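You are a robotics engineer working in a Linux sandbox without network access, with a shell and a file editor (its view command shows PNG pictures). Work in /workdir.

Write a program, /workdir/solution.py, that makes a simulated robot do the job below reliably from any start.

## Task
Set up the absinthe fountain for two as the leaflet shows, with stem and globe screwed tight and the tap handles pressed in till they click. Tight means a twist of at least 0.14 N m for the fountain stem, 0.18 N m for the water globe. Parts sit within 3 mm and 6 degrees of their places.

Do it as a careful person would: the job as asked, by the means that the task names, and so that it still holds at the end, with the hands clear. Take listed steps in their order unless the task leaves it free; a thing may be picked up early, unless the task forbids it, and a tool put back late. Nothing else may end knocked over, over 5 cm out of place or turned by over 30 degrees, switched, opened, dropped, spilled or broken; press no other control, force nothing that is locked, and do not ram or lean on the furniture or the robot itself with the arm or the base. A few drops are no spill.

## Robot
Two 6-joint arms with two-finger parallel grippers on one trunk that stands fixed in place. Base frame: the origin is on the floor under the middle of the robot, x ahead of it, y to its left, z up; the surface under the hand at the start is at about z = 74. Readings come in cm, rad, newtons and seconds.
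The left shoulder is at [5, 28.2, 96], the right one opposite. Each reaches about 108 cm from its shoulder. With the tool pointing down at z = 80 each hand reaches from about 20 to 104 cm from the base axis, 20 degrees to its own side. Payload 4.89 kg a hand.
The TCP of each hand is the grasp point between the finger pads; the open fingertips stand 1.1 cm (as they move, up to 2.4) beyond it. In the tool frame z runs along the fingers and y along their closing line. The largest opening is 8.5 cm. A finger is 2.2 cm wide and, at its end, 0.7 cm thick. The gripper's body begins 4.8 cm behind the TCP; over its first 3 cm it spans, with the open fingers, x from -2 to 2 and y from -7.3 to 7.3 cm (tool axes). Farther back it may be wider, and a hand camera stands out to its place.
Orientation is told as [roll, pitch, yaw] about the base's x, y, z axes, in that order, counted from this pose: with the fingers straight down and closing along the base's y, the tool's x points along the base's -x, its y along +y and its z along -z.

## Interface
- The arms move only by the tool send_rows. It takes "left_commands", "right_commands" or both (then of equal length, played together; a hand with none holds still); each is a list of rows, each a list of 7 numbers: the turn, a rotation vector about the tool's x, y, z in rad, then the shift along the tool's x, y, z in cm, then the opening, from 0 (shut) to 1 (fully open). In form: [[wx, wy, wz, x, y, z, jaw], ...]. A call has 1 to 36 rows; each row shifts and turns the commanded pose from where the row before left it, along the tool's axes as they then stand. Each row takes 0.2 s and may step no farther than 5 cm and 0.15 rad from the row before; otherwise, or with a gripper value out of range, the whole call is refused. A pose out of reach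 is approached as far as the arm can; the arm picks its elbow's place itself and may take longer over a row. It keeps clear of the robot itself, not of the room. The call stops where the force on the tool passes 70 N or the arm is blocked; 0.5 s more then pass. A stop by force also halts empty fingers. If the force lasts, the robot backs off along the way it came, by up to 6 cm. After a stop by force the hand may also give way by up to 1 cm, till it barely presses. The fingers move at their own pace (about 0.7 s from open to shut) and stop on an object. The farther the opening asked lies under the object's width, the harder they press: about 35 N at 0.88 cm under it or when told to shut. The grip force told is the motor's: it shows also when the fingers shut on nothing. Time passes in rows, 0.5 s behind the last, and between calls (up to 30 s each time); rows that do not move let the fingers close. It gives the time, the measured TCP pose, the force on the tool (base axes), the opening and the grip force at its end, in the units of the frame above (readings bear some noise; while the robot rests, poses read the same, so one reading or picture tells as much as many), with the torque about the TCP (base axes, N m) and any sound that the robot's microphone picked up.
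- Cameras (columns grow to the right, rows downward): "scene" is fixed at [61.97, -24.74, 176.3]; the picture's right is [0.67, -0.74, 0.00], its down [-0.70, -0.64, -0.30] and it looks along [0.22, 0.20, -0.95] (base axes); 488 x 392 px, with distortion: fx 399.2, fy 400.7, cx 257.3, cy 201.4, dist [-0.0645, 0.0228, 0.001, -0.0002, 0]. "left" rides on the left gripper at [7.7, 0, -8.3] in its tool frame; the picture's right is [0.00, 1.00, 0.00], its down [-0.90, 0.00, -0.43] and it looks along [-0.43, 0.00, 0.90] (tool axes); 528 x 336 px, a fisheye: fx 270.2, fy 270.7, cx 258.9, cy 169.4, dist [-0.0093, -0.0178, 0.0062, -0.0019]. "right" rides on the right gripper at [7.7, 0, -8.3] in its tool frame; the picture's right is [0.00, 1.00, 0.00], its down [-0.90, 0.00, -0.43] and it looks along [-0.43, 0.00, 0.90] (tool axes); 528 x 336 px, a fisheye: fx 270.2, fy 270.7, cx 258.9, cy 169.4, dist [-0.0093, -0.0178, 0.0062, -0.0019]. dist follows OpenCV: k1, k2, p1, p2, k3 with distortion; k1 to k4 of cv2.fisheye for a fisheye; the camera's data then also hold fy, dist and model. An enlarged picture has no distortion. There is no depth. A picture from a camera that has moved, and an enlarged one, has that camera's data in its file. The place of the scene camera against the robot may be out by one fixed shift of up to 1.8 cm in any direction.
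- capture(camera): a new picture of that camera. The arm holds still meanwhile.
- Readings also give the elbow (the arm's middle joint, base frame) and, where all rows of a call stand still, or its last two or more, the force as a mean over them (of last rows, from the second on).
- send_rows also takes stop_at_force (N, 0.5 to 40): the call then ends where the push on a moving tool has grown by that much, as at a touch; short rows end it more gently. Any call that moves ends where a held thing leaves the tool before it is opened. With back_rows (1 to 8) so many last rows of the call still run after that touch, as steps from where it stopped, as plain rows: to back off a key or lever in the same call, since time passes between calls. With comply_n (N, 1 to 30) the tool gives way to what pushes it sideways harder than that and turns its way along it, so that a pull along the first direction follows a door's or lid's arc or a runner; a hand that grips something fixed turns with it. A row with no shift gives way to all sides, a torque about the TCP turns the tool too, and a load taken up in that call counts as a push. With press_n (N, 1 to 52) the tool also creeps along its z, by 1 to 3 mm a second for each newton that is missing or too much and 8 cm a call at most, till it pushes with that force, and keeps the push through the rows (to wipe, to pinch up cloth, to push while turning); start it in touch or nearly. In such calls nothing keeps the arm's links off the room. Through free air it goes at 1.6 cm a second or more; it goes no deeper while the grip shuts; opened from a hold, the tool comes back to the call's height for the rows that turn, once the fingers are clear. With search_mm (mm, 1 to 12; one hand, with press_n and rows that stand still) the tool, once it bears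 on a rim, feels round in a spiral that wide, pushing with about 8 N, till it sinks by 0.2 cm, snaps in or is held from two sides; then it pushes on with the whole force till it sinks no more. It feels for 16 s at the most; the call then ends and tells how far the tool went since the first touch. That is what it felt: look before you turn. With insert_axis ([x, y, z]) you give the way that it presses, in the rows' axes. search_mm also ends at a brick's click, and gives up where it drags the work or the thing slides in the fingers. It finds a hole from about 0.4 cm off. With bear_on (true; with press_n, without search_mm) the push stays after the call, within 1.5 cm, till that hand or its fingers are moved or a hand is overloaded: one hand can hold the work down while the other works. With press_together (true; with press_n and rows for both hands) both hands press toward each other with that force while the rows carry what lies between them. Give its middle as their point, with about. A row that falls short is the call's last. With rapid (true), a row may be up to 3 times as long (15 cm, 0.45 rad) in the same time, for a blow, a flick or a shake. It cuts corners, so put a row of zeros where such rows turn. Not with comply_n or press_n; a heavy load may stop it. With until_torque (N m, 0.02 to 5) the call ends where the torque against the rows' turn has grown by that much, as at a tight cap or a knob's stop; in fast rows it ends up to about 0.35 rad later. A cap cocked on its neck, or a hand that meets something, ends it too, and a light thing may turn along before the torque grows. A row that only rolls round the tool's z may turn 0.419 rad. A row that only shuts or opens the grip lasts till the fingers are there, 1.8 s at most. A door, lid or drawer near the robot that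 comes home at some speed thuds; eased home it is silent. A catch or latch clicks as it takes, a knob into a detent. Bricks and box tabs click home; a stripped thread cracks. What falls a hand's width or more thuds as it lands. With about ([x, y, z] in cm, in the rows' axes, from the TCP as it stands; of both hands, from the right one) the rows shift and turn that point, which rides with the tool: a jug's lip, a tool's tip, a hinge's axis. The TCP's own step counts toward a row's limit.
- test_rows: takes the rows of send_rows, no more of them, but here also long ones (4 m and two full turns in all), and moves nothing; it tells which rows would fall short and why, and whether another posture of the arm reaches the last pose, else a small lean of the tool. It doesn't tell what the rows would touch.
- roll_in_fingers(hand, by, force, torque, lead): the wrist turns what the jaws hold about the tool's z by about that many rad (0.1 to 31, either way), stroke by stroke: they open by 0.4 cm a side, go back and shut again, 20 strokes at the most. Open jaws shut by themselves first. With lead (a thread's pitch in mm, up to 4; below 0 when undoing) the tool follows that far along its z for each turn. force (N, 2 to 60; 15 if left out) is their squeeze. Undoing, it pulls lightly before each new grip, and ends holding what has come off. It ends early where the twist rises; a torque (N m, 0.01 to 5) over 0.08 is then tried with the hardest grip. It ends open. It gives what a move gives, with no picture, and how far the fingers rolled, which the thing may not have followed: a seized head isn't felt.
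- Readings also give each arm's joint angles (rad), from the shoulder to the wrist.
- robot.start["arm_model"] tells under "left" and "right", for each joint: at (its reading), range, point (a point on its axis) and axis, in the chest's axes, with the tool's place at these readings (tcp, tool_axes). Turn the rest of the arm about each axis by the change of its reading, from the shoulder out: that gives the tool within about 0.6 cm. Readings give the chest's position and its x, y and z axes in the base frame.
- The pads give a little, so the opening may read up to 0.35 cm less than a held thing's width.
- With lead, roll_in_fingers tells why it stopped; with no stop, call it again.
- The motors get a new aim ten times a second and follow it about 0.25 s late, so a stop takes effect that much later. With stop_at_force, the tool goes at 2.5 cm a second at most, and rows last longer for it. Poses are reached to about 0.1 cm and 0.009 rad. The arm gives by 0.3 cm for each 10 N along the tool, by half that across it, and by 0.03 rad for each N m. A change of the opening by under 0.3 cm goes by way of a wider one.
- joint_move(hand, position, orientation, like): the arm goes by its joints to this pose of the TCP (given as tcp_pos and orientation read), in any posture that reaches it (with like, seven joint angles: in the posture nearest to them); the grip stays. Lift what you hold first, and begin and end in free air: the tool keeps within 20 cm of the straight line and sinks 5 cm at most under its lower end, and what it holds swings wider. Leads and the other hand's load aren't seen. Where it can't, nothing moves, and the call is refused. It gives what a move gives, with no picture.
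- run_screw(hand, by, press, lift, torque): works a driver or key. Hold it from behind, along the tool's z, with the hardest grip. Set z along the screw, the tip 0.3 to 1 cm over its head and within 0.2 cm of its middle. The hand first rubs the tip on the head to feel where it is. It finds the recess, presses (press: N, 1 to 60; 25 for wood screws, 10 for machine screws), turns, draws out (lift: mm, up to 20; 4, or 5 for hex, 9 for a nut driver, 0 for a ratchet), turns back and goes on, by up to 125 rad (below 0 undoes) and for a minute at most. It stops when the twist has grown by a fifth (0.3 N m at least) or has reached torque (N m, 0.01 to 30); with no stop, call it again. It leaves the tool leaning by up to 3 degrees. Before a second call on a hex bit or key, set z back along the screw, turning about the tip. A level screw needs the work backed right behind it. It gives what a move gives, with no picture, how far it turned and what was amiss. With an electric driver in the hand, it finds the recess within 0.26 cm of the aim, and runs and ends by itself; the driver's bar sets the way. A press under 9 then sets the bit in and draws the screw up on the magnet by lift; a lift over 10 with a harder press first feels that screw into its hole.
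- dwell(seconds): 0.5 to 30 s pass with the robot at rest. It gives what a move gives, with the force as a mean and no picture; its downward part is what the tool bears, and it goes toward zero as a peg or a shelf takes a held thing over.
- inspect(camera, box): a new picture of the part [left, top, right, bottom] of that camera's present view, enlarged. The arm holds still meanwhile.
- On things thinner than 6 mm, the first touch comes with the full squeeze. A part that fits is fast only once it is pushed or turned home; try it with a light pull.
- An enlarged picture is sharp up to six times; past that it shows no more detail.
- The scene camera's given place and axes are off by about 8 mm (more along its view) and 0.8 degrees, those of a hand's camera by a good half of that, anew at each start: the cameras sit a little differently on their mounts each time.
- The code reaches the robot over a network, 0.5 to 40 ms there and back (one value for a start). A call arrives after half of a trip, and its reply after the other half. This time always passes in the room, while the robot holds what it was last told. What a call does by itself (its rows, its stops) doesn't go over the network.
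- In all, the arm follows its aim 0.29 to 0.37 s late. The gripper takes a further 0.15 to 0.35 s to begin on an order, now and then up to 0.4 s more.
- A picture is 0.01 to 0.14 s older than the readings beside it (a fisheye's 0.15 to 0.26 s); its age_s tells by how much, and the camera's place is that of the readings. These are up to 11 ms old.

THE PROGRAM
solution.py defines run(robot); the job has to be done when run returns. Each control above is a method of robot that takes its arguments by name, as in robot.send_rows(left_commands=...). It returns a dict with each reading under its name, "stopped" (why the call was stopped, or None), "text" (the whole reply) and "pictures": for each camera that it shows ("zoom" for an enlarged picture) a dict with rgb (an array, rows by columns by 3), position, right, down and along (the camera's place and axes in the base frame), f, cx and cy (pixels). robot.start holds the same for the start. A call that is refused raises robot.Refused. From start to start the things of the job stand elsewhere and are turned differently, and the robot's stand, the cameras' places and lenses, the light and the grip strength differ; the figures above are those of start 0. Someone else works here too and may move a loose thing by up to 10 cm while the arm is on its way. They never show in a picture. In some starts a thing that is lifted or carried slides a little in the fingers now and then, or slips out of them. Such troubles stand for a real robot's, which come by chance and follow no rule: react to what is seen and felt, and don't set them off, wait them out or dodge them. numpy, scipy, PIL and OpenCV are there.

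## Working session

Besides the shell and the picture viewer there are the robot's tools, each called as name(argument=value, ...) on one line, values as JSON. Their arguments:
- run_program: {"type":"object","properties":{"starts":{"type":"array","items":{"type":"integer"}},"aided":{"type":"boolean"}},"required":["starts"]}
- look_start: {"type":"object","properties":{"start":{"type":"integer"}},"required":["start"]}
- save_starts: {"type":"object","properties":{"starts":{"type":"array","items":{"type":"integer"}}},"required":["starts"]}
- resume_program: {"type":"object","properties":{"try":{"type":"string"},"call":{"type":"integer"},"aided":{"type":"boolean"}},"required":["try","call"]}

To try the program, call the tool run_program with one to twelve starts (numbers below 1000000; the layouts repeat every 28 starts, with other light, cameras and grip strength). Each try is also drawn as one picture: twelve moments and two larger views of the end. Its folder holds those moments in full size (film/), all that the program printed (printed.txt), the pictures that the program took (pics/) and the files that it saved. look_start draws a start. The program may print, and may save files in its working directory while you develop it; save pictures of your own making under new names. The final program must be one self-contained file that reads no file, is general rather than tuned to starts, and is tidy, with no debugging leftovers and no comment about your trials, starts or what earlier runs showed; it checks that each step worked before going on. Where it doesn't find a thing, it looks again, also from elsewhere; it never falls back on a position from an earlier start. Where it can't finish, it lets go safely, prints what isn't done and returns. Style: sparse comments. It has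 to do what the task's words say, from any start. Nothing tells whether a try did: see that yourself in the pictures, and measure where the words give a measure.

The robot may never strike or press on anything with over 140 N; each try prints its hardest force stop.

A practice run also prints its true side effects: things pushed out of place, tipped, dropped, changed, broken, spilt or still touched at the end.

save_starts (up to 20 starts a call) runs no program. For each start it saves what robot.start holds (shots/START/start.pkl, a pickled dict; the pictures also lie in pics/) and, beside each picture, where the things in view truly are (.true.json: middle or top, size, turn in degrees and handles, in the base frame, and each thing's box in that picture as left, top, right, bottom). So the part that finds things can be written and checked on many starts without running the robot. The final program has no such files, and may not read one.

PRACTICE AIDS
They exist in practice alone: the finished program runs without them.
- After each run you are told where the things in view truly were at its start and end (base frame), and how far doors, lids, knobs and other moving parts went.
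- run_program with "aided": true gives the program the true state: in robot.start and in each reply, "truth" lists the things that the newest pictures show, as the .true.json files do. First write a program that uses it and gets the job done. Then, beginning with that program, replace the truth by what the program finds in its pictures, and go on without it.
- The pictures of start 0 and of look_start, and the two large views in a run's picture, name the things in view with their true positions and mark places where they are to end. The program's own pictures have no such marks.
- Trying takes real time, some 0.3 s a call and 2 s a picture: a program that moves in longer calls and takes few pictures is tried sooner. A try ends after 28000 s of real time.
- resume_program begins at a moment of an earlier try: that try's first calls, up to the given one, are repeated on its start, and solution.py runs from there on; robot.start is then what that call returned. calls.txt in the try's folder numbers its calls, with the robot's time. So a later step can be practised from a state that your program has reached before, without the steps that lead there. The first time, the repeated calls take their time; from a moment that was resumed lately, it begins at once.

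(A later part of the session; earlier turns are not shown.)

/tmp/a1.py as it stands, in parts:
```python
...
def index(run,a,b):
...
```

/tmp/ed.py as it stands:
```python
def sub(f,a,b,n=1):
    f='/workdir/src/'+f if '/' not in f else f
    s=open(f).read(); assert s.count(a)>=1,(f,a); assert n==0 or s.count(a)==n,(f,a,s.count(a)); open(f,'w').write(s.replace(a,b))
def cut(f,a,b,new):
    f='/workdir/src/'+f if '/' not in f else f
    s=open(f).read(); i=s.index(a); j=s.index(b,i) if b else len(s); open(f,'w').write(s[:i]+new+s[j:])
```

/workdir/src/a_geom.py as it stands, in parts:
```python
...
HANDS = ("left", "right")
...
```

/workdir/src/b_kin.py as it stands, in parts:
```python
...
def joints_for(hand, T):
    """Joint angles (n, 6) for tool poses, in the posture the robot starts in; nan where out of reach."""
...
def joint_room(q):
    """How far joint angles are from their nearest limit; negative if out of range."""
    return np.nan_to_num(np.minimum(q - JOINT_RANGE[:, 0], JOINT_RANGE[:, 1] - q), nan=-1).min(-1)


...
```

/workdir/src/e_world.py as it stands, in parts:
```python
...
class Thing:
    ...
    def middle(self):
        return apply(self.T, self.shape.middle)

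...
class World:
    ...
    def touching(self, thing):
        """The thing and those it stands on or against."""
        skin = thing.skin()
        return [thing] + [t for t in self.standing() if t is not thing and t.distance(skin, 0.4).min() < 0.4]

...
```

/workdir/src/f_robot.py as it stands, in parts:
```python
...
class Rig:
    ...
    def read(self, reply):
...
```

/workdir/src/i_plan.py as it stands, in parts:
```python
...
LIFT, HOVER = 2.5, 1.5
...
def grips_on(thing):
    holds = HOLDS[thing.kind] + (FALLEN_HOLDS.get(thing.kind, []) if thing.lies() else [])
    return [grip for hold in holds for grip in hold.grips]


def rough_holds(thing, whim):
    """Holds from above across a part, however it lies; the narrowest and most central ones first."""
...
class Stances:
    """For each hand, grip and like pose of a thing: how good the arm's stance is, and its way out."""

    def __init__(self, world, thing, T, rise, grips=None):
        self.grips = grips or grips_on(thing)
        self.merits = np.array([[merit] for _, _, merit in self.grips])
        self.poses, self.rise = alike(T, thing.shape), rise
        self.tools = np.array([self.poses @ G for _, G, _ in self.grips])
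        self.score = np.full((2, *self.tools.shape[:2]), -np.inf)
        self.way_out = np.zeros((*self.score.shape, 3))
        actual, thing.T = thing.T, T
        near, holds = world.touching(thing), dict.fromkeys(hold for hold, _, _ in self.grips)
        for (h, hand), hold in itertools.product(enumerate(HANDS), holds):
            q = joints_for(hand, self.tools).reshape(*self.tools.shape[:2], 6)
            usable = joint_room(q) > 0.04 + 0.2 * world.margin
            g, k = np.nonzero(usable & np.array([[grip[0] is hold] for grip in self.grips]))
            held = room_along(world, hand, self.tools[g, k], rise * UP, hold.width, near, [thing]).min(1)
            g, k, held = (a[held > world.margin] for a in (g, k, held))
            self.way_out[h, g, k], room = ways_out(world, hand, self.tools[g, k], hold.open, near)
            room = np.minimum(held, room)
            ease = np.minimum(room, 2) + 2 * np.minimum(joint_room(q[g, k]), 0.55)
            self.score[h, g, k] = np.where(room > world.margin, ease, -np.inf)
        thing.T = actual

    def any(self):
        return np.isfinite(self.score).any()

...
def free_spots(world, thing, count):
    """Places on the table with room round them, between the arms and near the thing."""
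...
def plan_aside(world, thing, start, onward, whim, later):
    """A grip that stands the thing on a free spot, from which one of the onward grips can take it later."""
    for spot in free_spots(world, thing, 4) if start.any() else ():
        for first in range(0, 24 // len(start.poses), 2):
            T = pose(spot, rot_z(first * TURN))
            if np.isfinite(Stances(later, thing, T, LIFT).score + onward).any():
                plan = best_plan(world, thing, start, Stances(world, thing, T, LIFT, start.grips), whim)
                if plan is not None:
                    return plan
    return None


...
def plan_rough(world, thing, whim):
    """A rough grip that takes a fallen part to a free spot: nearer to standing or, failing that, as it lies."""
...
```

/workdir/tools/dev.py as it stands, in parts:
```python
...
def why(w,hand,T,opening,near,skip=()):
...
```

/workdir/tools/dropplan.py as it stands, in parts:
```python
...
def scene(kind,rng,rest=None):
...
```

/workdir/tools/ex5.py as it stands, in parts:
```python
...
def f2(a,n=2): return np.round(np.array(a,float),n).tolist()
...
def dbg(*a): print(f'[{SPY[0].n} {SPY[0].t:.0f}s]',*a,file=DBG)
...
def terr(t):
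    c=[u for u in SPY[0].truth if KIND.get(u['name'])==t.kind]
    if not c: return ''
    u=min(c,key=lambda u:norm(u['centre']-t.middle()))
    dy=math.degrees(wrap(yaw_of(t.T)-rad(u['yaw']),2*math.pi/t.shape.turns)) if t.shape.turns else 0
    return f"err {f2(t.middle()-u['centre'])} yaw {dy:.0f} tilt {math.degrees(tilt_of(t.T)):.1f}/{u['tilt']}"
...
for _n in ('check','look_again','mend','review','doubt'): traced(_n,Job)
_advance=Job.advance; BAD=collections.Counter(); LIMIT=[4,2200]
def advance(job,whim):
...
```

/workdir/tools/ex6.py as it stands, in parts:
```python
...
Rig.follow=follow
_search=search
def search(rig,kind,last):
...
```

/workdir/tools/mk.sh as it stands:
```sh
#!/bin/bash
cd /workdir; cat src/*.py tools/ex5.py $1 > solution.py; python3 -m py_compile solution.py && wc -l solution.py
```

```bash
cd /workdir; export OMP_NUM_THREADS=1; pkill -f dropplan; sleep 1; pkill -f dropplan; python3 - <<'E'
exec(open('/tmp/ed.py').read())
sub('i_plan.py','''    """For each hand, grip and like pose of a thing: how good the arm's stance is, and its way out."""

    def __init__(self, world, thing, T, rise, grips=None):
        self.grips = grips or grips_on(thing)
''','''    """For each hand, grip and like pose of a thing: how good the arm's stance is, and its way out.
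    start: where given, only the hands and grips count that can take the thing from those stances."""

    def __init__(self, world, thing, T, rise, grips=None, start=None):
        self.grips = start.grips if start else grips or grips_on(thing)
''')
sub('i_plan.py','''            usable = joint_room(q) > 0.04 + 0.2 * world.margin
''','''            usable = joint_room(q) > 0.04 + 0.2 * world.margin
            if start:
                usable &= np.isfinite(start.score[h]).any(-1, keepdims=True)
''')
sub('i_plan.py',"Stances(world, thing, T, LIFT, start.grips)","Stances(world, thing, T, LIFT, start=start)",2)
E
(timeout 400 python3 tools/dropplan.py glass 12 3 > /tmp/d_glass.txt 2>&1 ) & timeout 200 python3 tools/dropplan.py bar 7 > /tmp/d_bar.txt 2>&1;  timeout 200 python3 tools/dropplan.py globe 8 > /tmp/d_globe.txt 2>&1; cat /tmp/d_bar.txt /tmp/d_glass.txt /tmp/d_globe.txt
```

```text
bar seed 0 layout 17 at [67.4  7.4 75.1] rel [ -4.4 -15.6   1.1] tilt 180 L45rough4.0>180 L45rough3.5>180 L45rough3.9>180 L45rough3.9>180 LOOP 14s
bar seed 1 layout 9 at [68.2 15.1 75.1] rel [ -7.  -25.9   1.1] tilt 180 L55rough3.5>55 L38 3s
bar seed 2 layout 16 at [77.9 16.6 75.8] rel [ 8.2 12.5  1.8] tilt 90 L12 1s
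bar seed 3 layout 16 at [79.5  7.2 75.8] rel [-1.2 10.9  1.8] tilt 90 R0 1s
bar seed 4 layout 14 at [ 74.  -18.9  75.1] rel [ 1.  11.3  1.1] tilt 180 NONE 13s
bar seed 5 layout 13 at [70.9 17.5 75.1] rel [ 9.9 17.7  1.1] tilt 180 L15rough3.5>180 L15rough3.5>180 L15rough3.5>180 L15rough3.5>180 LOOP 30s
bar seed 6 layout 8 at [82.1  3.6 75.1] rel [-11.5 -13.5   1.1] tilt 180 R35rough3.5>180 R35rough3.5>180 R35rough3.5>180 R35rough3.5>180 LOOP 20s
glass seed 3 layout 16 at [90.8 -4.4 78.5] rel [-12.8  -0.4   4.5] tilt 88 R38rough5.7>88 L44 7s
glass seed 4 layout 14 at [ 40.2 -11.   76.7] rel [34.8  3.4  2.7] tilt 88 L42 1s
glass seed 5 layout 13 at [ 86.8 -22.9  76.7] rel [-28.7  -2.3   2.7] tilt 88 R18>0 L46 3s
glass seed 6 layout 8 at [ 58.1 -10.4  78.5] rel [12.8  0.1  4.5] tilt 88 L44 1s
glass seed 7 layout 18 at [ 83.2 -28.4  76.7] rel [25.6 -3.2  2.7] tilt 88 R44 1s
glass seed 8 layout 14 at [ 68.8 -11.   78.5] rel [6.2 3.4 4.5] tilt 88 R37>0 L54 4s
glass seed 9 layout 8 at [53.3 -0.7 76.7] rel [17.4 -9.7  2.7] tilt 88 L37 1s
glass seed 10 layout 15 at [ 83.  -22.4  76.7] rel [20.4 -0.   2.7] tilt 88 R18 2s
glass seed 11 layout 2 at [100.9 -18.1  76.7] rel [26.1 12.9  2.7] tilt 88 R38rough5.7>2 L46 3s
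glass seed 12 layout 12 at [96.1 -1.5 76.7] rel [ 1.8 12.5  2.7] tilt 88 R30rough5.7>88 L42 5s
glass seed 13 layout 17 at [85.  10.2 78.5] rel [-7.2  2.   4.5] tilt 88 L44 1s
glass seed 14 layout 3 at [99.7 -6.9 76.7] rel [ 4.1 14.6  2.7] tilt 88 R30rough5.7>88 L42 5s
globe seed 0 layout 17 at [99.9 21.6 79.2] rel [-18.6  16.9   5.2] tilt 71 L29 1s
globe seed 1 layout 9 at [98.2 16.5 81. ] rel [-5.3  4.   7. ] tilt 71 L40>0 L62 8s
globe seed 2 layout 16 at [102.6  34.   79.3] rel [ 25.6 -12.2   5.3] tilt 54 L59 1s
globe seed 3 layout 16 at [100.6  29.1  79.3] rel [ 20.7 -10.2   5.3] tilt 54 L36 1s
globe seed 4 layout 14 at [ 93.4 -12.8  79.2] rel [-18.4   5.2   5.2] tilt 71 L55 1s
globe seed 5 layout 13 at [84.3 13.6 81. ] rel [7.4 4.  7. ] tilt 71 L28 1s
globe seed 6 layout 8 at [84.  -9.1 81. ] rel [-13.1  -0.8   7. ] tilt 71 L43 1s
globe seed 7 layout 18 at [95.3 30.7 79.2] rel [-33.9   6.9   5.2] tilt 71 L21 0s
```

```bash
cd /workdir; export OMP_NUM_THREADS=1; cat > /tmp/b1.py <<'E'
import sys; sys.argv=['x']
exec(open('/workdir/tools/dropplan.py').read().split("if __name__")[0])
for seed in (0,5,4):
    n,w,t,goal=scene('bar',np.random.default_rng(seed))
    p=plan_rough(w,t,0)
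    if p: t.T=p.goal
    print(seed,t.middle(),t.T[:3,0],[s.round() for s in free_spots(w,t,3)])
    hold=next(rough_holds(t,0)); print(hold.width,hold.point)
    near=w.touching(t)
    for hand in HANDS:
        line=''
        for _,G,_ in hold.grips:
            T=t.T@G; r=joint_room(joints_for(hand,T))[0]
            if r>0.05 and T[2,2]>-0.75: line+=f" {math.degrees(math.acos(-T[2,2])):.0f}{'f' if T[2,0]>1e-3 else ''}:{r:.1f}{why(w,hand,T,hold.open,near)}"
        print('  ',hand,line)
E
python3 /tmp/b1.py
```

```text
0 [107.835  47.696  75.1  ] [ 0.75   0.661 -0.   ] [array([108.,  48.,  74.])]
3.539552027031659 [-0.159 -0.011  1.028]
   left  45:0.1(2.5, '~all', -1) 45f:0.1(2.5, '~all', -1) 55:0.1(-0.7, 'table', 66) 55f:0.1(0.7, 'board', 83)
   right 
5 [98.  36.  75.1] [ 0.998 -0.065  0.   ] [array([98., 36., 74.]), array([110.,  27.,  74.]), array([104.,  48.,  74.])]
3.542705583204665 [-0.159 -0.01   1.028]
   left  45:0.8(-4.1, 'globe', 82) 55:0.7(-5.3, 'globe', 84) 65:0.6(-9.0, 'table', 83) 75:0.5(-19.0, 'table', 83)
   right 
4 [ 74.024 -18.926  75.1  ] [ 0.984 -0.178  0.   ] [array([109.,  -6.,  74.]), array([114., -36.,  74.]), array([118., -18.,  74.])]
3.542182448839287 [-0.159  0.011  1.028]
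   left  45:0.8(-2.6, 'glass', 82) 45f:0.1(-2.6, 'glass', 82) 55:0.7(-3.8, 'glass', 84) 55f:0.1(-3.8, 'glass', 84) 65:0.6(-8.6, 'table', 83) 65f:0.1(-8.6, 'table', 83) 75:0.5(-18.9, 'table', 83)
   right  45:0.1(-3.3, 'leaflet', 74) 45f:0.4(-3.3, 'leaflet', 74) 45:0.9(-3.2, 'leaflet', 80) 45f:0.3(-3.2, 'leaflet', 80) 55:0.8(-4.5, 'leaflet', 80) 55f:0.2(-4.5, 'leaflet', 80) 65:0.7(-8.0, 'table', 83) 65f:0.2(-8.0, 'table', 83) 75:0.5(-18.6, 'table', 83) 75f:0.1(-18.6, 'table', 83)
```

```bash
cd /workdir; export OMP_NUM_THREADS=1; (timeout 400 python3 tools/fake.py -d 18 > /tmp/f1.txt 2>&1 &) ; timeout 400 python3 tools/fake.py -d 19 > /tmp/f2.txt 2>&1; sleep 15; cat /tmp/f1.txt /tmp/f2.txt | grep -v "HIT table take"; cat >> tools/ex5.py <<'E'
_search=search
def search(rig,kind,last):
    t=_search(rig,kind,last); dbg('< FOUND',kind,f2(t.middle(),1),terr(t)); return t
E
python3 - <<'E'
s=open('/workdir/tools/ex6.py').read(); open('/workdir/tools/ex6.py','w').write(s[:s.index('_search=search')])
E
sed -i 's/LIMIT=\[4,2200\]/LIMIT=[5,2600]/' tools/ex5.py; bash tools/mk.sh
```

```text
== 18
  * slip bar [67. -0.] tilt 90
At the bar: the bar slipped out of the fingers
  * moved handle [69. 14.] tilt 0
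At the handle: the handle is no longer where it was seen
  * moved handle [70. 17.] tilt 0
At the handle: the handle is no longer where it was seen
  * slip handle [74. -2.] tilt 0
At the handle: the handle slipped out of the fingers
  * slip lid [ 74. -16.] tilt 0
At the lid: the lid slipped out of the fingers
  * slip spoon [73.  8.] tilt 0
At the spoon: the spoon slipped out of the fingers
  * slip sugar [ 93. -28.] tilt 0
At the sugar: the sugar slipped out of the fingers
  * slip sugar [67. -8.] tilt 0
At the sugar: the sugar slipped out of the fingers
  * moved sugar [ 94. -23.] tilt 0
At the sugar: the sugar is no longer where it was seen
The fountain is set up.
  ste:R38 a135 bar:L38 bar:L90h2 han:L38 han:L30f han:R38 han:R22 han:R22 glo:L54 a120 bas:R30 lid:R30 lid:R22f gla:L46 gla:R46 spo:R38 spo:L46h2 spo:R38 sug:R54f sug:R54f sug:L38 sug:R46 sug:R54f
  sim 1494s calls 455 pics 282 cpu 92s {'plan_move': 65, 'trapped_parts': 49, 'vantage': 8, 'put': 6, 'search': 8} OK 
== 19
  * moved handle [65. 16.] tilt 0
At the handle: the handle is no longer where it was seen
  * slip handle [68. -7.] tilt 68
At the handle: the handle slipped out of the fingers
  * moved handle [67. 36.] tilt 0
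At the handle: the handle is no longer where it was seen
  * moved globe [79. 37.] tilt 0
At the globe: the globe is no longer where it was seen
  * moved globe [73. 32.] tilt 0
At the globe: the globe is no longer where it was seen
  * slip lid [93. -8.] tilt 0
At the lid: the lid slipped out of the fingers
  * slip glass [ 78. -34.] tilt 0
At the glass: the glass slipped out of the fingers
  * moved glass [ 85. -26.] tilt 0
At the glass: the glass is no longer where it was seen
  * slip spoon [69. -3.] tilt 0
At the spoon: the spoon slipped out of the fingers
  HIT table vantage
  HIT table vantage
  HIT table vantage
  HIT table vantage
  HIT table vantage
  * slip sugar [82. 26.] tilt 0
At the sugar: the sugar slipped out of the fingers
The fountain is set up.
  ste:L38 a135 bar:L38 han:R22 han:R12 han:R54 han:L38h1 han:L30f glo:L38 glo:L38 glo:L46 a135 bas:L22 lid:R22 lid:R22f gla:L54 gla:R54f gla:R46 gla:R46 spo:R38 spo:R38 spo:L30h3> spo:L22fh2 sug:R38 sug:L54f sug:L38
  sim 1575s calls 468 pics 300 cpu 115s {'plan_move': 87, 'trapped_parts': 71, 'vantage': 10, 'put': 5, 'search': 10} OK 
2499 solution.py
```

run_program(starts=[9,13,14,15,16,18], aided=true)

```text
start 9: the program ran to its end; ended at 1435 s after 654 calls; force stops 0; side effects: none; picture: runs/016_start9/film.png
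truly, at the start (base frame, cm): fountain base middle [94.7, 10.9, 76.6], turned -84.0 degrees; tap crossbar middle [69.8, 11.6, 75.1], turned -85.0 degrees; ice basket middle [74.0, -5.4, 75.9], turned 13.0 degrees; fountain lid middle [83.6, -15.5, 76.0], turned 44.0 degrees; absinthe glass middle [93.4, -21.1, 79.3], turned -3.0 degrees; slotted spoon middle [66.7, -18.5, 75.3], turned -96.0 degrees; sugar cube middle [76.9, 8.8, 74.8], turned 77.0 degrees; absinthe glass middle [92.3, -30.6, 79.3], turned 5.0 degrees; slotted spoon middle [73.5, -19.3, 75.3], turned -96.0 degrees; sugar cube middle [84.5, -7.9, 74.8], turned -58.0 degrees; fountain stem middle [81.7, 35.7, 84.3], turned -1.0 degrees; tap handle middle [89.4, 49.5, 75.9], turned -60.0 degrees; tap handle middle [63.9, 5.2, 75.9], turned 128.0 degrees; water globe middle [101.4, 35.2, 80.7], turned 78.0 degrees; spoon rest middle [70.1, -19.2, 74.6], turned -96.0 degrees; drying block middle [68.8, 36.0, 75.0], turned -90.0 degrees
truly, at the end (base frame, cm): fountain base middle [94.8, 10.8, 76.6], turned -85.0 degrees; tap crossbar middle [94.8, 10.8, 94.1], turned -86.0 degrees; ice basket middle [94.8, 10.9, 107.7], turned -26.0 degrees; fountain lid middle [94.8, 11.0, 110.9], turned 20.0 degrees; absinthe glass middle [95.8, 1.1, 81.1], turned 73.0 degrees; slotted spoon middle [91.1, 20.1, 86.5], turned -174.0 degrees; sugar cube middle [93.8, 20.5, 87.4], turned 5.0 degrees; absinthe glass middle [93.9, 20.5, 81.1], turned -52.0 degrees; slotted spoon middle [93.0, 0.8, 86.5], turned -175.0 degrees; sugar cube middle [95.7, 1.2, 87.4], turned 5.0 degrees; fountain stem middle [94.8, 10.8, 87.2], turned 16.0 degrees; tap handle middle [94.3, 17.2, 95.5], turned -84.0 degrees; tap handle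 middle [95.3, 4.4, 95.5], turned -88.0 degrees; water globe middle [94.8, 10.8, 102.0], turned 103.0 degrees
The fountain is set up.

start 13: the program ran to its end; ended at 1446 s after 665 calls; force stops 0; side effects: none; picture: runs/016_start13/film.png
truly, at the start (base frame, cm): fountain base middle [87.5, 5.8, 76.6], turned 84.0 degrees; tap crossbar middle [67.0, 11.2, 75.1], turned -84.0 degrees; ice basket middle [65.3, -5.4, 75.9], turned 140.0 degrees; fountain lid middle [75.7, -5.7, 76.0], turned 12.0 degrees; absinthe glass middle [83.4, -17.6, 79.3], turned 63.0 degrees; slotted spoon middle [66.6, -26.5, 75.3], turned -76.0 degrees; sugar cube middle [93.2, -17.3, 74.8], turned 106.0 degrees; absinthe glass middle [83.7, -30.7, 79.3], turned 93.0 degrees; slotted spoon middle [73.2, -24.8, 75.3], turned -76.0 degrees; sugar cube middle [75.0, 13.2, 74.8], turned -18.0 degrees; fountain stem middle [77.4, 28.2, 84.3], turned 15.0 degrees; tap handle middle [60.7, 16.0, 75.9], turned 38.0 degrees; tap handle middle [59.2, 21.7, 75.9], turned 39.0 degrees; water globe middle [76.1, 37.4, 80.7], turned -139.0 degrees; drying block middle [63.8, 31.0, 75.0], turned -90.0 degrees; spoon rest middle [70.0, -25.9, 74.6], turned -76.0 degrees
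truly, at the end (base frame, cm): fountain base middle [87.5, 5.8, 76.6], turned 85.0 degrees; tap crossbar middle [87.6, 5.9, 94.1], turned 85.0 degrees; ice basket middle [87.4, 5.8, 107.7], turned 53.0 degrees; fountain lid middle [87.4, 5.8, 110.9], turned -23.0 degrees; absinthe glass middle [88.5, 15.5, 81.1], turned 5.0 degrees; slotted spoon middle [89.3, -3.9, 86.5], turned -5.0 degrees; sugar cube middle [86.5, -3.6, 87.4], turned 173.0 degrees; absinthe glass middle [86.7, -3.7, 81.1], turned 114.0 degrees; slotted spoon middle [91.1, 15.3, 86.5], turned -5.0 degrees; sugar cube middle [88.4, 15.5, 87.4], turned 173.0 degrees; fountain stem middle [87.5, 5.8, 87.2], turned 53.0 degrees; tap handle middle [88.1, 12.2, 95.5], turned -94.0 degrees; tap handle middle [87.0, -0.5, 95.5], turned 84.0 degrees; water globe middle [87.5, 5.8, 102.0], turned -110.0 degrees
At the basket: the basket was not between the fingers as planned
The fountain is set up.

start 14: the program ran to its end; ended at 1920 s after 967 calls; force stops 0; side effects: none; picture: runs/016_start14/film.png
truly, at the start (base frame, cm): fountain base middle [75.0, -7.6, 76.6], turned -180.0 degrees; tap crossbar middle [69.7, -17.0, 75.1], turned -2.0 degrees; ice basket middle [71.5, 7.1, 75.9], turned -78.0 degrees; fountain lid middle [82.2, 10.0, 76.0], turned 125.0 degrees; absinthe glass middle [54.0, -13.0, 79.3], turned 70.0 degrees; slotted spoon middle [55.0, 12.5, 75.3], turned 178.0 degrees; sugar cube middle [50.6, 0.8, 74.8], turned -129.0 degrees; absinthe glass middle [42.7, -12.9, 79.3], turned -70.0 degrees; slotted spoon middle [54.8, 5.7, 75.3], turned 178.0 degrees; sugar cube middle [39.4, -0.8, 74.8], turned 74.0 degrees; fountain stem middle [104.3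, -10.1, 84.3], turned -119.0 degrees; tap handle middle [93.5, 14.1, 75.9], turned 59.0 degrees; tap handle middle [93.0, 1.1, 76.2], turned -55.0 degrees; water globe middle [99.0, -23.7, 81.9], turned -165.0 degrees; leaflet middle [54.9, -35.3, 87.3], turned -171.0 degrees; spoon rest middle [54.7, 9.1, 74.6], turned 178.0 degrees
truly, at the end (base frame, cm): fountain base middle [75.2, -7.7, 76.6], turned 179.0 degrees; tap crossbar middle [75.3, -7.7, 94.1], turned 0.0 degrees; ice basket middle [75.3, -7.8, 107.7], turned -151.0 degrees; fountain lid middle [75.3, -7.8, 110.9], turned 82.0 degrees; absinthe glass middle [84.8, -7.7, 81.1], turned 50.0 degrees; slotted spoon middle [65.6, -4.9, 86.5], turned 89.0 degrees; sugar cube middle [85.0, -7.8, 87.4], turned 88.0 degrees; absinthe glass middle [65.5, -7.4, 81.1], turned -151.0 degrees; slotted spoon middle [84.9, -5.1, 86.5], turned 90.0 degrees; sugar cube middle [65.7, -7.6, 87.4], turned -2.0 degrees; fountain stem middle [75.2, -7.7, 87.2], turned -62.0 degrees; tap handle middle [68.9, -7.6, 95.5], turned 1.0 degrees; tap handle middle [81.7, -7.7, 95.5], turned -1.0 degrees; water globe middle [75.2, -7.7, 102.0], turned -85.0 degrees
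At the sugar: the sugar was not between the fingers as planned
The fountain is set up.

start 15: the program ran to its end; ended at 1334 s after 624 calls; force stops 0; side effects: none; picture: runs/016_start15/film.png
truly, at the start (base frame, cm): fountain base middle [83.0, -2.0, 76.6], turned -90.0 degrees; tap crossbar middle [72.1, 5.2, 75.1], turned -98.0 degrees; ice basket middle [62.7, -4.6, 75.9], turned -129.0 degrees; fountain lid middle [84.4, -24.1, 76.0], turned -68.0 degrees; absinthe glass middle [96.2, -20.1, 79.3], turned 67.0 degrees; slotted spoon middle [65.0, -33.8, 75.3], turned -90.0 degrees; sugar cube middle [95.1, -1.0, 74.8], turned -128.0 degrees; absinthe glass middle [79.2, -34.9, 79.3], turned -71.0 degrees; slotted spoon middle [71.8, -33.8, 75.3], turned -90.0 degrees; sugar cube middle [90.1, -40.0, 74.8], turned 7.0 degrees; fountain stem middle [74.6, 26.1, 84.3], turned 19.0 degrees; tap handle middle [63.2, 14.4, 75.9], turned 58.0 degrees; tap handle middle [68.1, 39.4, 75.9], turned -123.0 degrees; water globe middle [91.3, 27.1, 81.9], turned -177.0 degrees; spoon rest middle [68.4, -34.1, 74.6], turned -90.0 degrees; drying block middle [63.8, 26.0, 75.0], turned -90.0 degrees
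truly, at the end (base frame, cm): fountain base middle [83.0, -2.1, 76.6], turned -91.0 degrees; tap crossbar middle [82.9, -2.1, 94.1], turned -89.0 degrees; ice basket middle [82.9, -2.2, 107.7], turned -167.0 degrees; fountain lid middle [82.9, -2.3, 110.9], turned -15.0 degrees; absinthe glass middle [82.8, -11.8, 81.1], turned 100.0 degrees; slotted spoon middle [80.3, 7.6, 86.5], turned 179.0 degrees; sugar cube middle [82.8, -11.8, 87.4], turned 180.0 degrees; absinthe glass middle [83.0, 7.6, 81.1], turned -100.0 degrees; slotted spoon middle [80.1, -11.8, 86.5], turned 179.0 degrees; sugar cube middle [83.1, 7.5, 87.4], turned -90.0 degrees; fountain stem middle [83.0, -2.1, 87.2], turned 14.0 degrees; tap handle middle [83.0, -8.5, 95.5], turned 91.0 degrees; tap handle middle [82.9, 4.3, 95.5], turned 88.0 degrees; water globe middle [83.0, -2.1, 102.0], turned -161.0 degrees; back bar lamp switch rocker middle [67.0, 58.5, 119.3], turned to 7.0 degrees (shut -7.0, open 7.0)
truly, parts that move: back bar lamp switch rocker turns from -7 (shut) to 7 (open) degrees: 7 at the start, 7 to 7 on the way, 7 at the end
The fountain is set up.

start 16: the program ran to its end; ended at 2261 s after 1009 calls; force stops 0; side effects: none; picture: runs/016_start16/film.png
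truly, at the start (base frame, cm): fountain base middle [90.4, 8.4, 76.6], turned 90.0 degrees; tap crossbar middle [75.9, 13.7, 75.1], turned 102.0 degrees; ice basket middle [82.8, -32.5, 75.9], turned 115.0 degrees; fountain lid middle [85.9, -15.6, 76.0], turned 46.0 degrees; absinthe glass middle [97.8, -33.7, 79.3], turned 9.0 degrees; slotted spoon middle [68.3, -21.3, 75.3], turned -87.0 degrees; sugar cube middle [93.5, -23.9, 74.8], turned -82.0 degrees; absinthe glass middle [95.8, -14.0, 79.3], turned -108.0 degrees; slotted spoon middle [75.1, -21.0, 75.3], turned -87.0 degrees; sugar cube middle [80.2, -1.4, 74.8], turned 86.0 degrees; fountain stem middle [86.7, 34.8, 84.3], turned -16.0 degrees; tap handle middle [67.4, 15.9, 75.9], turned -148.0 degrees; tap handle middle [75.6, -1.4, 75.9], turned -22.0 degrees; water globe middle [101.6, 38.5, 80.7], turned -158.0 degrees; drying block middle [68.8, 31.0, 75.0], turned -90.0 degrees; spoon rest middle [71.7, -21.4, 74.6], turned -87.0 degrees
truly, at the end (base frame, cm): fountain base middle [90.4, 8.4, 76.6], turned 90.0 degrees; tap crossbar middle [90.4, 8.5, 94.1], turned 92.0 degrees; ice basket middle [90.4, 8.5, 107.7], turned 138.0 degrees; fountain lid middle [90.5, 8.6, 110.9], turned 70.0 degrees; absinthe glass middle [90.3, -1.2, 81.1], turned 19.0 degrees; slotted spoon middle [93.1, -1.3, 86.5], turned 0.0 degrees; sugar cube middle [90.5, -1.3, 87.4], turned -2.0 degrees; absinthe glass middle [90.3, 18.1, 81.1], turned -109.0 degrees; slotted spoon middle [93.3, 18.1, 86.5], turned 0.0 degrees; sugar cube middle [90.5, 18.1, 87.4], turned -2.0 degrees; fountain stem middle [90.4, 8.4, 87.2], turned 31.0 degrees; tap handle middle [90.6, 2.1, 95.5], turned -89.0 degrees; tap handle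 middle [90.2, 14.9, 95.5], turned -88.0 degrees; water globe middle [90.4, 8.4, 102.0], turned -124.0 degrees
truly, parts that move: back bar lamp switch rocker turns from -7 (shut) to 7 (open) degrees: 7 at the start, 7 to 7 on the way, 7 at the end
At the glass: the glass slipped out of the fingers
At the spoon: the spoon slipped out of the fingers
At the spoon: the spoon slipped out of the fingers
The fountain is set up.

start 18: the program ran to its end; ended at 1294 s after 617 calls; force stops 0; side effects: none; picture: runs/016_start18/film.png
truly, at the start (base frame, cm): fountain base middle [87.3, -2.9, 76.6], turned -92.0 degrees; tap crossbar middle [70.0, 3.8, 75.1], turned 108.0 degrees; ice basket middle [62.8, -14.0, 75.9], turned -97.0 degrees; fountain lid middle [71.2, -14.8, 76.0], turned -104.0 degrees; absinthe glass middle [81.6, -23.5, 79.3], turned -43.0 degrees; slotted spoon middle [64.3, -27.5, 75.3], turned -98.0 degrees; sugar cube middle [98.7, -25.8, 74.8], turned -154.0 degrees; absinthe glass middle [86.9, -33.6, 79.3], turned 30.0 degrees; slotted spoon middle [71.0, -28.5, 75.3], turned -98.0 degrees; sugar cube middle [88.3, -23.3, 74.8], turned 51.0 degrees; fountain stem middle [83.5, 21.1, 84.3], turned 23.0 degrees; tap handle middle [72.4, 25.7, 75.9], turned -118.0 degrees; tap handle middle [69.7, 17.8, 75.9], turned 115.0 degrees; water globe middle [90.0, 32.9, 80.7], turned -80.0 degrees; spoon rest middle [67.6, -28.3, 74.6], turned -98.0 degrees; drying block middle [63.8, 26.0, 75.0], turned -90.0 degrees
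truly, at the end (base frame, cm): fountain base middle [87.4, -3.0, 76.6], turned -93.0 degrees; tap crossbar middle [87.4, -3.0, 94.1], turned 89.0 degrees; ice basket middle [87.3, -3.0, 107.7], turned -107.0 degrees; fountain lid middle [87.3, -3.1, 110.9], turned -70.0 degrees; absinthe glass middle [87.8, 6.7, 81.1], turned -49.0 degrees; slotted spoon middle [84.4, -12.7, 86.5], turned 177.0 degrees; sugar cube middle [87.0, -12.6, 87.4], turned -92.0 degrees; absinthe glass middle [86.9, -12.7, 81.1], turned 54.0 degrees; slotted spoon middle [85.0, 6.8, 86.5], turned 178.0 degrees; sugar cube middle [87.7, 6.7, 87.4], turned -3.0 degrees; fountain stem middle [87.4, -3.0, 87.2], turned 83.0 degrees; tap handle middle [87.3, -9.4, 95.5], turned -92.0 degrees; tap handle middle [87.6, 3.4, 95.5], turned -93.0 degrees; water globe middle [87.4, -3.0, 102.0], turned -61.0 degrees; back bar lamp switch rocker middle [67.0, 58.5, 119.3], turned to 7.0 degrees (shut -7.0, open 7.0)
truly, parts that move: back bar lamp switch rocker turns from -7 (shut) to 7 (open) degrees: 7 at the start, 7 to 7 on the way, 7 at the end
The fountain is set up.
```

```bash
cd /workdir; ls runs/016_start9; cat runs/016_start9/printed.txt | head; for s in 9 13 14 15 16 18; do echo "== $s"; grep -E "PLAN|TROUBLE|FOUND|DOUBT|CHECK.*done False|BUG|DROPPED|missing \[\(|twists" runs/016_start$s/dbg.txt | sed 's/ wall.*//; s/pitch //; s/  */ /g' | cut -c1-130 | awk '{ if ($3=="PLAN") printf "%s %s:%s%s%s ", $1, $4, substr($5,1,1), $6, ($0 ~ /False/ ? ">" : ""); else print "\n" $0 }' | grep -v "^$"; echo; done
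```

```text
calls.txt
dbg.txt
film
film.png
log.pk
pics
printed.txt
solution.py
The fountain is set up.
== 9
[37 stem:l38 
[105 303s] < twists [0.0]
[125 326s] < twists [0.0, 0.17, 0.21, 0.23, 0.25, 0.24, 0.27, 0.25, 0.3, 0.26, 0.24, 0.25, 0.18, 0.08, 0.14, 0.2, 0.26]
[143 bar:l38 [171 handle:l38 [203 handle:l38 [236 globe:l62 
[303 746s] < twists [0.0, -0.02, 0.03, 0.02, 0.04]
[320 796s] < twists [0.0, -0.02, 0.03, 0.02, 0.04, 0.14, 0.2, 0.22, 0.29]
[347 basket:l38 [373 lid:l38 [399 glass:r46 [427 glass:r46> [451 glass:l46 [478 spoon:r38 [510 spoon:r46 [538 sugar:l54 
[560 1268s] < CHECK sugar seen True done False miss [-0.2, -0.11, -0.03] [-0.1, -0.2, 1.7]
[571 1292s] < CHECK sugar seen True done False miss [-0.13, 0.12, -0.12] [-0.0, -0.3, -3.4]
[573 sugar:l70 [599 sugar:l46 

== 13
[37 stem:l38 
[109 306s] < twists [0.0, 0.18, 0.21, 0.23, 0.23, 0.26, 0.26, 0.25, 0.41]
[127 bar:l38 [178 handle:l30 [208 handle:r30 [235 globe:l46 
[304 772s] < twists [0.0, 0.23, 0.31]
[331 basket:l22 
[338 836s] TROUBLE basket the basket was not between the fingers as planned
[338 836s] < DOUBT basket [65.4, -5.4, 76.0] err [0.06, -0.0, 0.1] yaw 0 tilt 0.0/0
[359 884s] < FOUND basket [65.0, 0.1, 76.1] err [0.13, -0.12, 0.17] yaw 0 tilt 1.0/0
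[359 basket:l30 [396 lid:l30 [423 glass:l46 [456 glass:r46 [486 spoon:l38 [516 spoon:l38 [542 sugar:l38 [570 sugar:r46 
[591 1332s] < CHECK sugar seen True done False miss [-0.23, 0.07, -0.09] [0.3, -0.2, -2.5]
[602 1352s] < CHECK sugar seen True done False miss [-0.29, 0.09, -0.07] [0.1, -0.3, 0.1]
[604 sugar:l70 

== 14
[37 stem:r38 
[115 314s] < twists [0.0, 0.17, 0.16, 0.22, 0.25, 0.27, 0.21, 0.26, 0.21, 0.41]
[133 bar:l38 [191 handle:l22 [231 handle:l38 [266 globe:r38 
[338 800s] < twists [0.0, 0.25, 0.3]
[365 basket:l22 [406 lid:l22 [437 glass:l54 
[476 1036s] < CHECK glass seen True done False miss [-0.17, 0.02, 0.07] [0.7, -0.1, -0.0]
[486 1056s] < CHECK glass seen True done False miss [-0.15, 0.02, 0.1] [0.7, 0.3, 0.0]
[488 glass:l54 [529 glass:l46 
[560 1184s] < CHECK glass seen True done False miss [-0.13, 0.14, 0.03] [0.7, 0.6, 0.0]
[570 1201s] < CHECK glass seen True done False miss [-0.2, 0.21, 0.08] [0.6, 0.7, 0.0]
[572 glass:l46 [608 spoon:l38 
[645 1327s] < CHECK spoon seen True done False miss [0.07, 0.21, 0.02] [-0.1, 0.1, -0.0]
[656 1347s] < CHECK spoon seen True done False miss [0.14, 0.11, -0.03] [0.2, 0.5, -0.1]
[658 spoon:l38 [686 spoon:l30 [721 sugar:l54 
[728 1484s] TROUBLE sugar the sugar was not between the fingers as planned
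[728 1484s] < DOUBT sugar [50.6, 0.8, 74.8] err [-0.04, -0.01, 0.02] yaw 0 tilt 0.0/0
[749 1534s] < FOUND sugar [45.9, -6.9, 74.8] err [-0.0, 0.02, 0.01] yaw 1 tilt 0.0/0
[749 sugar:l54 
[775 1585s] < CHECK sugar seen True done False miss [0.03, -0.27, -0.05] [-0.3, 0.0, -1.1]
[786 1606s] < CHECK sugar seen True done False miss [-0.0, -0.34, -0.03] [-0.3, 0.0, 1.3]
[788 sugar:l54 [814 sugar:l46 
[863 1712s] < CHECK spoon seen True done False miss [0.17, -0.29, -0.05] [0.1, -0.0, -0.3]
[875 1737s] < CHECK spoon seen True done False miss [0.03, -0.33, -0.06] [-0.3, 0.2, -0.1]
[877 sugar:l38> 
[906 1807s] < CHECK spoon seen True done False miss [0.04, -0.3, -0.07] [0.4, 0.2, 0.6]
[908 spoon:l38 [937 sugar:l46 

== 15
[37 sugar:r30> [60 stem:l38 
[134 370s] < twists [0.0, 0.16, 0.2, 0.21, 0.2, 0.25, 0.25, 0.28, 0.22, 0.42]
[152 bar:r38 [180 handle:r22 [210 handle:l22 [250 globe:l38 
[331 822s] < twists [0.0, 0.22, 0.25, 0.23, 0.33]
[358 basket:l22 [386 lid:r22 [417 glass:r46 [449 glass:r46 [481 spoon:r38 [507 spoon:r38 [539 sugar:r46 [571 sugar:r54 

== 16
[37 stem:l38 
[121 323s] < twists [0.0, 0.22, 0.2, 0.24, 0.25, 0.23, 0.26, 0.12, 0.17, 0.11, 0.1, 0.05, 0.04, 0.05, 0.16, 0.15]
[140 346s] < twists [0.0, 0.22, 0.2, 0.24, 0.25, 0.23, 0.26, 0.12, 0.17, 0.11, 0.1, 0.05, 0.04, 0.05, 0.16, 0.15, 0.21, 0.22, 0.27
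[158 bar:l38 [193 handle:l30 [232 handle:l38 [260 globe:l54 
[433 948s] < twists [0.0, 0.19, 0.21, 0.24, 0.25, 0.3]
[460 basket:r46 [486 lid:l30 [514 glass:l62 [546 glass:r46 
[552 1176s] TROUBLE glass the glass slipped out of the fingers
[552 1176s] < DOUBT glass [97.9, -33.8, 81.8] err [0.13, -0.12, 2.48] yaw 0 tilt 0.5/0
[710 1689s] < FOUND glass [100.5, -38.0, 79.3] err [0.07, 0.06, 0.03] yaw 0 tilt 0.0/0
[710 glass:r54 
[729 1731s] < CHECK glass seen True done False miss [-0.2, 0.11, -0.03] [0.2, 0.0, -0.0]
[739 1752s] < CHECK glass seen True done False miss [-0.2, 0.09, -0.01] [-0.0, 0.4, 0.0]
[741 glass:r54 
[764 1800s] < CHECK glass seen True done False miss [-0.2, 0.14, -0.03] [0.2, -0.2, -0.0]
[774 1820s] < CHECK glass seen True done False miss [-0.2, 0.12, -0.01] [0.0, 0.2, 0.0]
[776 glass:r54 [802 spoon:l38 [835 spoon:l38 
[843 1951s] TROUBLE spoon the spoon slipped out of the fingers
[843 1951s] < DOUBT spoon [76.7, -19.8, 78.7] err [8.39, 1.53, 3.39] yaw 22 tilt 7.8/0
[864 2002s] < FOUND spoon [68.9, -21.0, 75.2] err [0.09, 0.05, -0.06] yaw 1 tilt 0.0/0
[864 spoon:l22 
[871 2024s] TROUBLE spoon the spoon slipped out of the fingers
[871 2024s] < DOUBT spoon [85.1, -17.4, 84.4] err [16.26, 3.71, 9.1] yaw 48 tilt 5.5/0
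[892 2076s] < FOUND spoon [74.6, -20.2, 75.4] err [0.02, -0.0, 0.07] yaw -0 tilt 0.5/0
[892 spoon:l38 [926 sugar:l46 [957 sugar:r46 

== 18
[37 stem:r38 
[115 310s] < twists [0.0, 0.1, 0.19, 0.16, 0.16, 0.14, 0.24, 0.21, 0.25, 0.24, 0.2, 0.39]
[133 bar:l38 [167 handle:l38 [201 handle:r22 [237 globe:l54 
[311 774s] < twists [0.0, 0.21, 0.24, 0.3]
[338 basket:r30 [369 lid:r30 [400 glass:l46 [434 glass:r46 [466 spoon:r38 [497 spoon:r38 [528 sugar:r54 [563 sugar:r46 
```

```bash
cd /workdir; ls; wc -l src/*.py; ls runs | tail -30; ls runs/016_start14
```

```text
__pycache__
pics
runs
shots
solution.py
src
start0
tools
view
   127 src/a_geom.py
   106 src/b_kin.py
   156 src/c_cam.py
   217 src/d_shapes.py
   212 src/e_world.py
   131 src/f_robot.py
   309 src/g_vision.py
   252 src/h_survey.py
   296 src/i_plan.py
   275 src/j_hands.py
   324 src/k_job.py
  2405 total
010_start3
010_start4
010_start6
010_start8
011_start14
011_start3
011_start7
012_start0
012_start10
012_start11
012_start17
012_start4
012_start6
013_start0
013_start10
013_start17
013_start4
014_start1
014_start2
014_start3
014_start5
014_start7
015_start12
015_start8
016_start13
016_start14
016_start15
016_start16
016_start18
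016_start9
calls.txt
dbg.txt
film
film.png
log.pk
pics
printed.txt
solution.py
```

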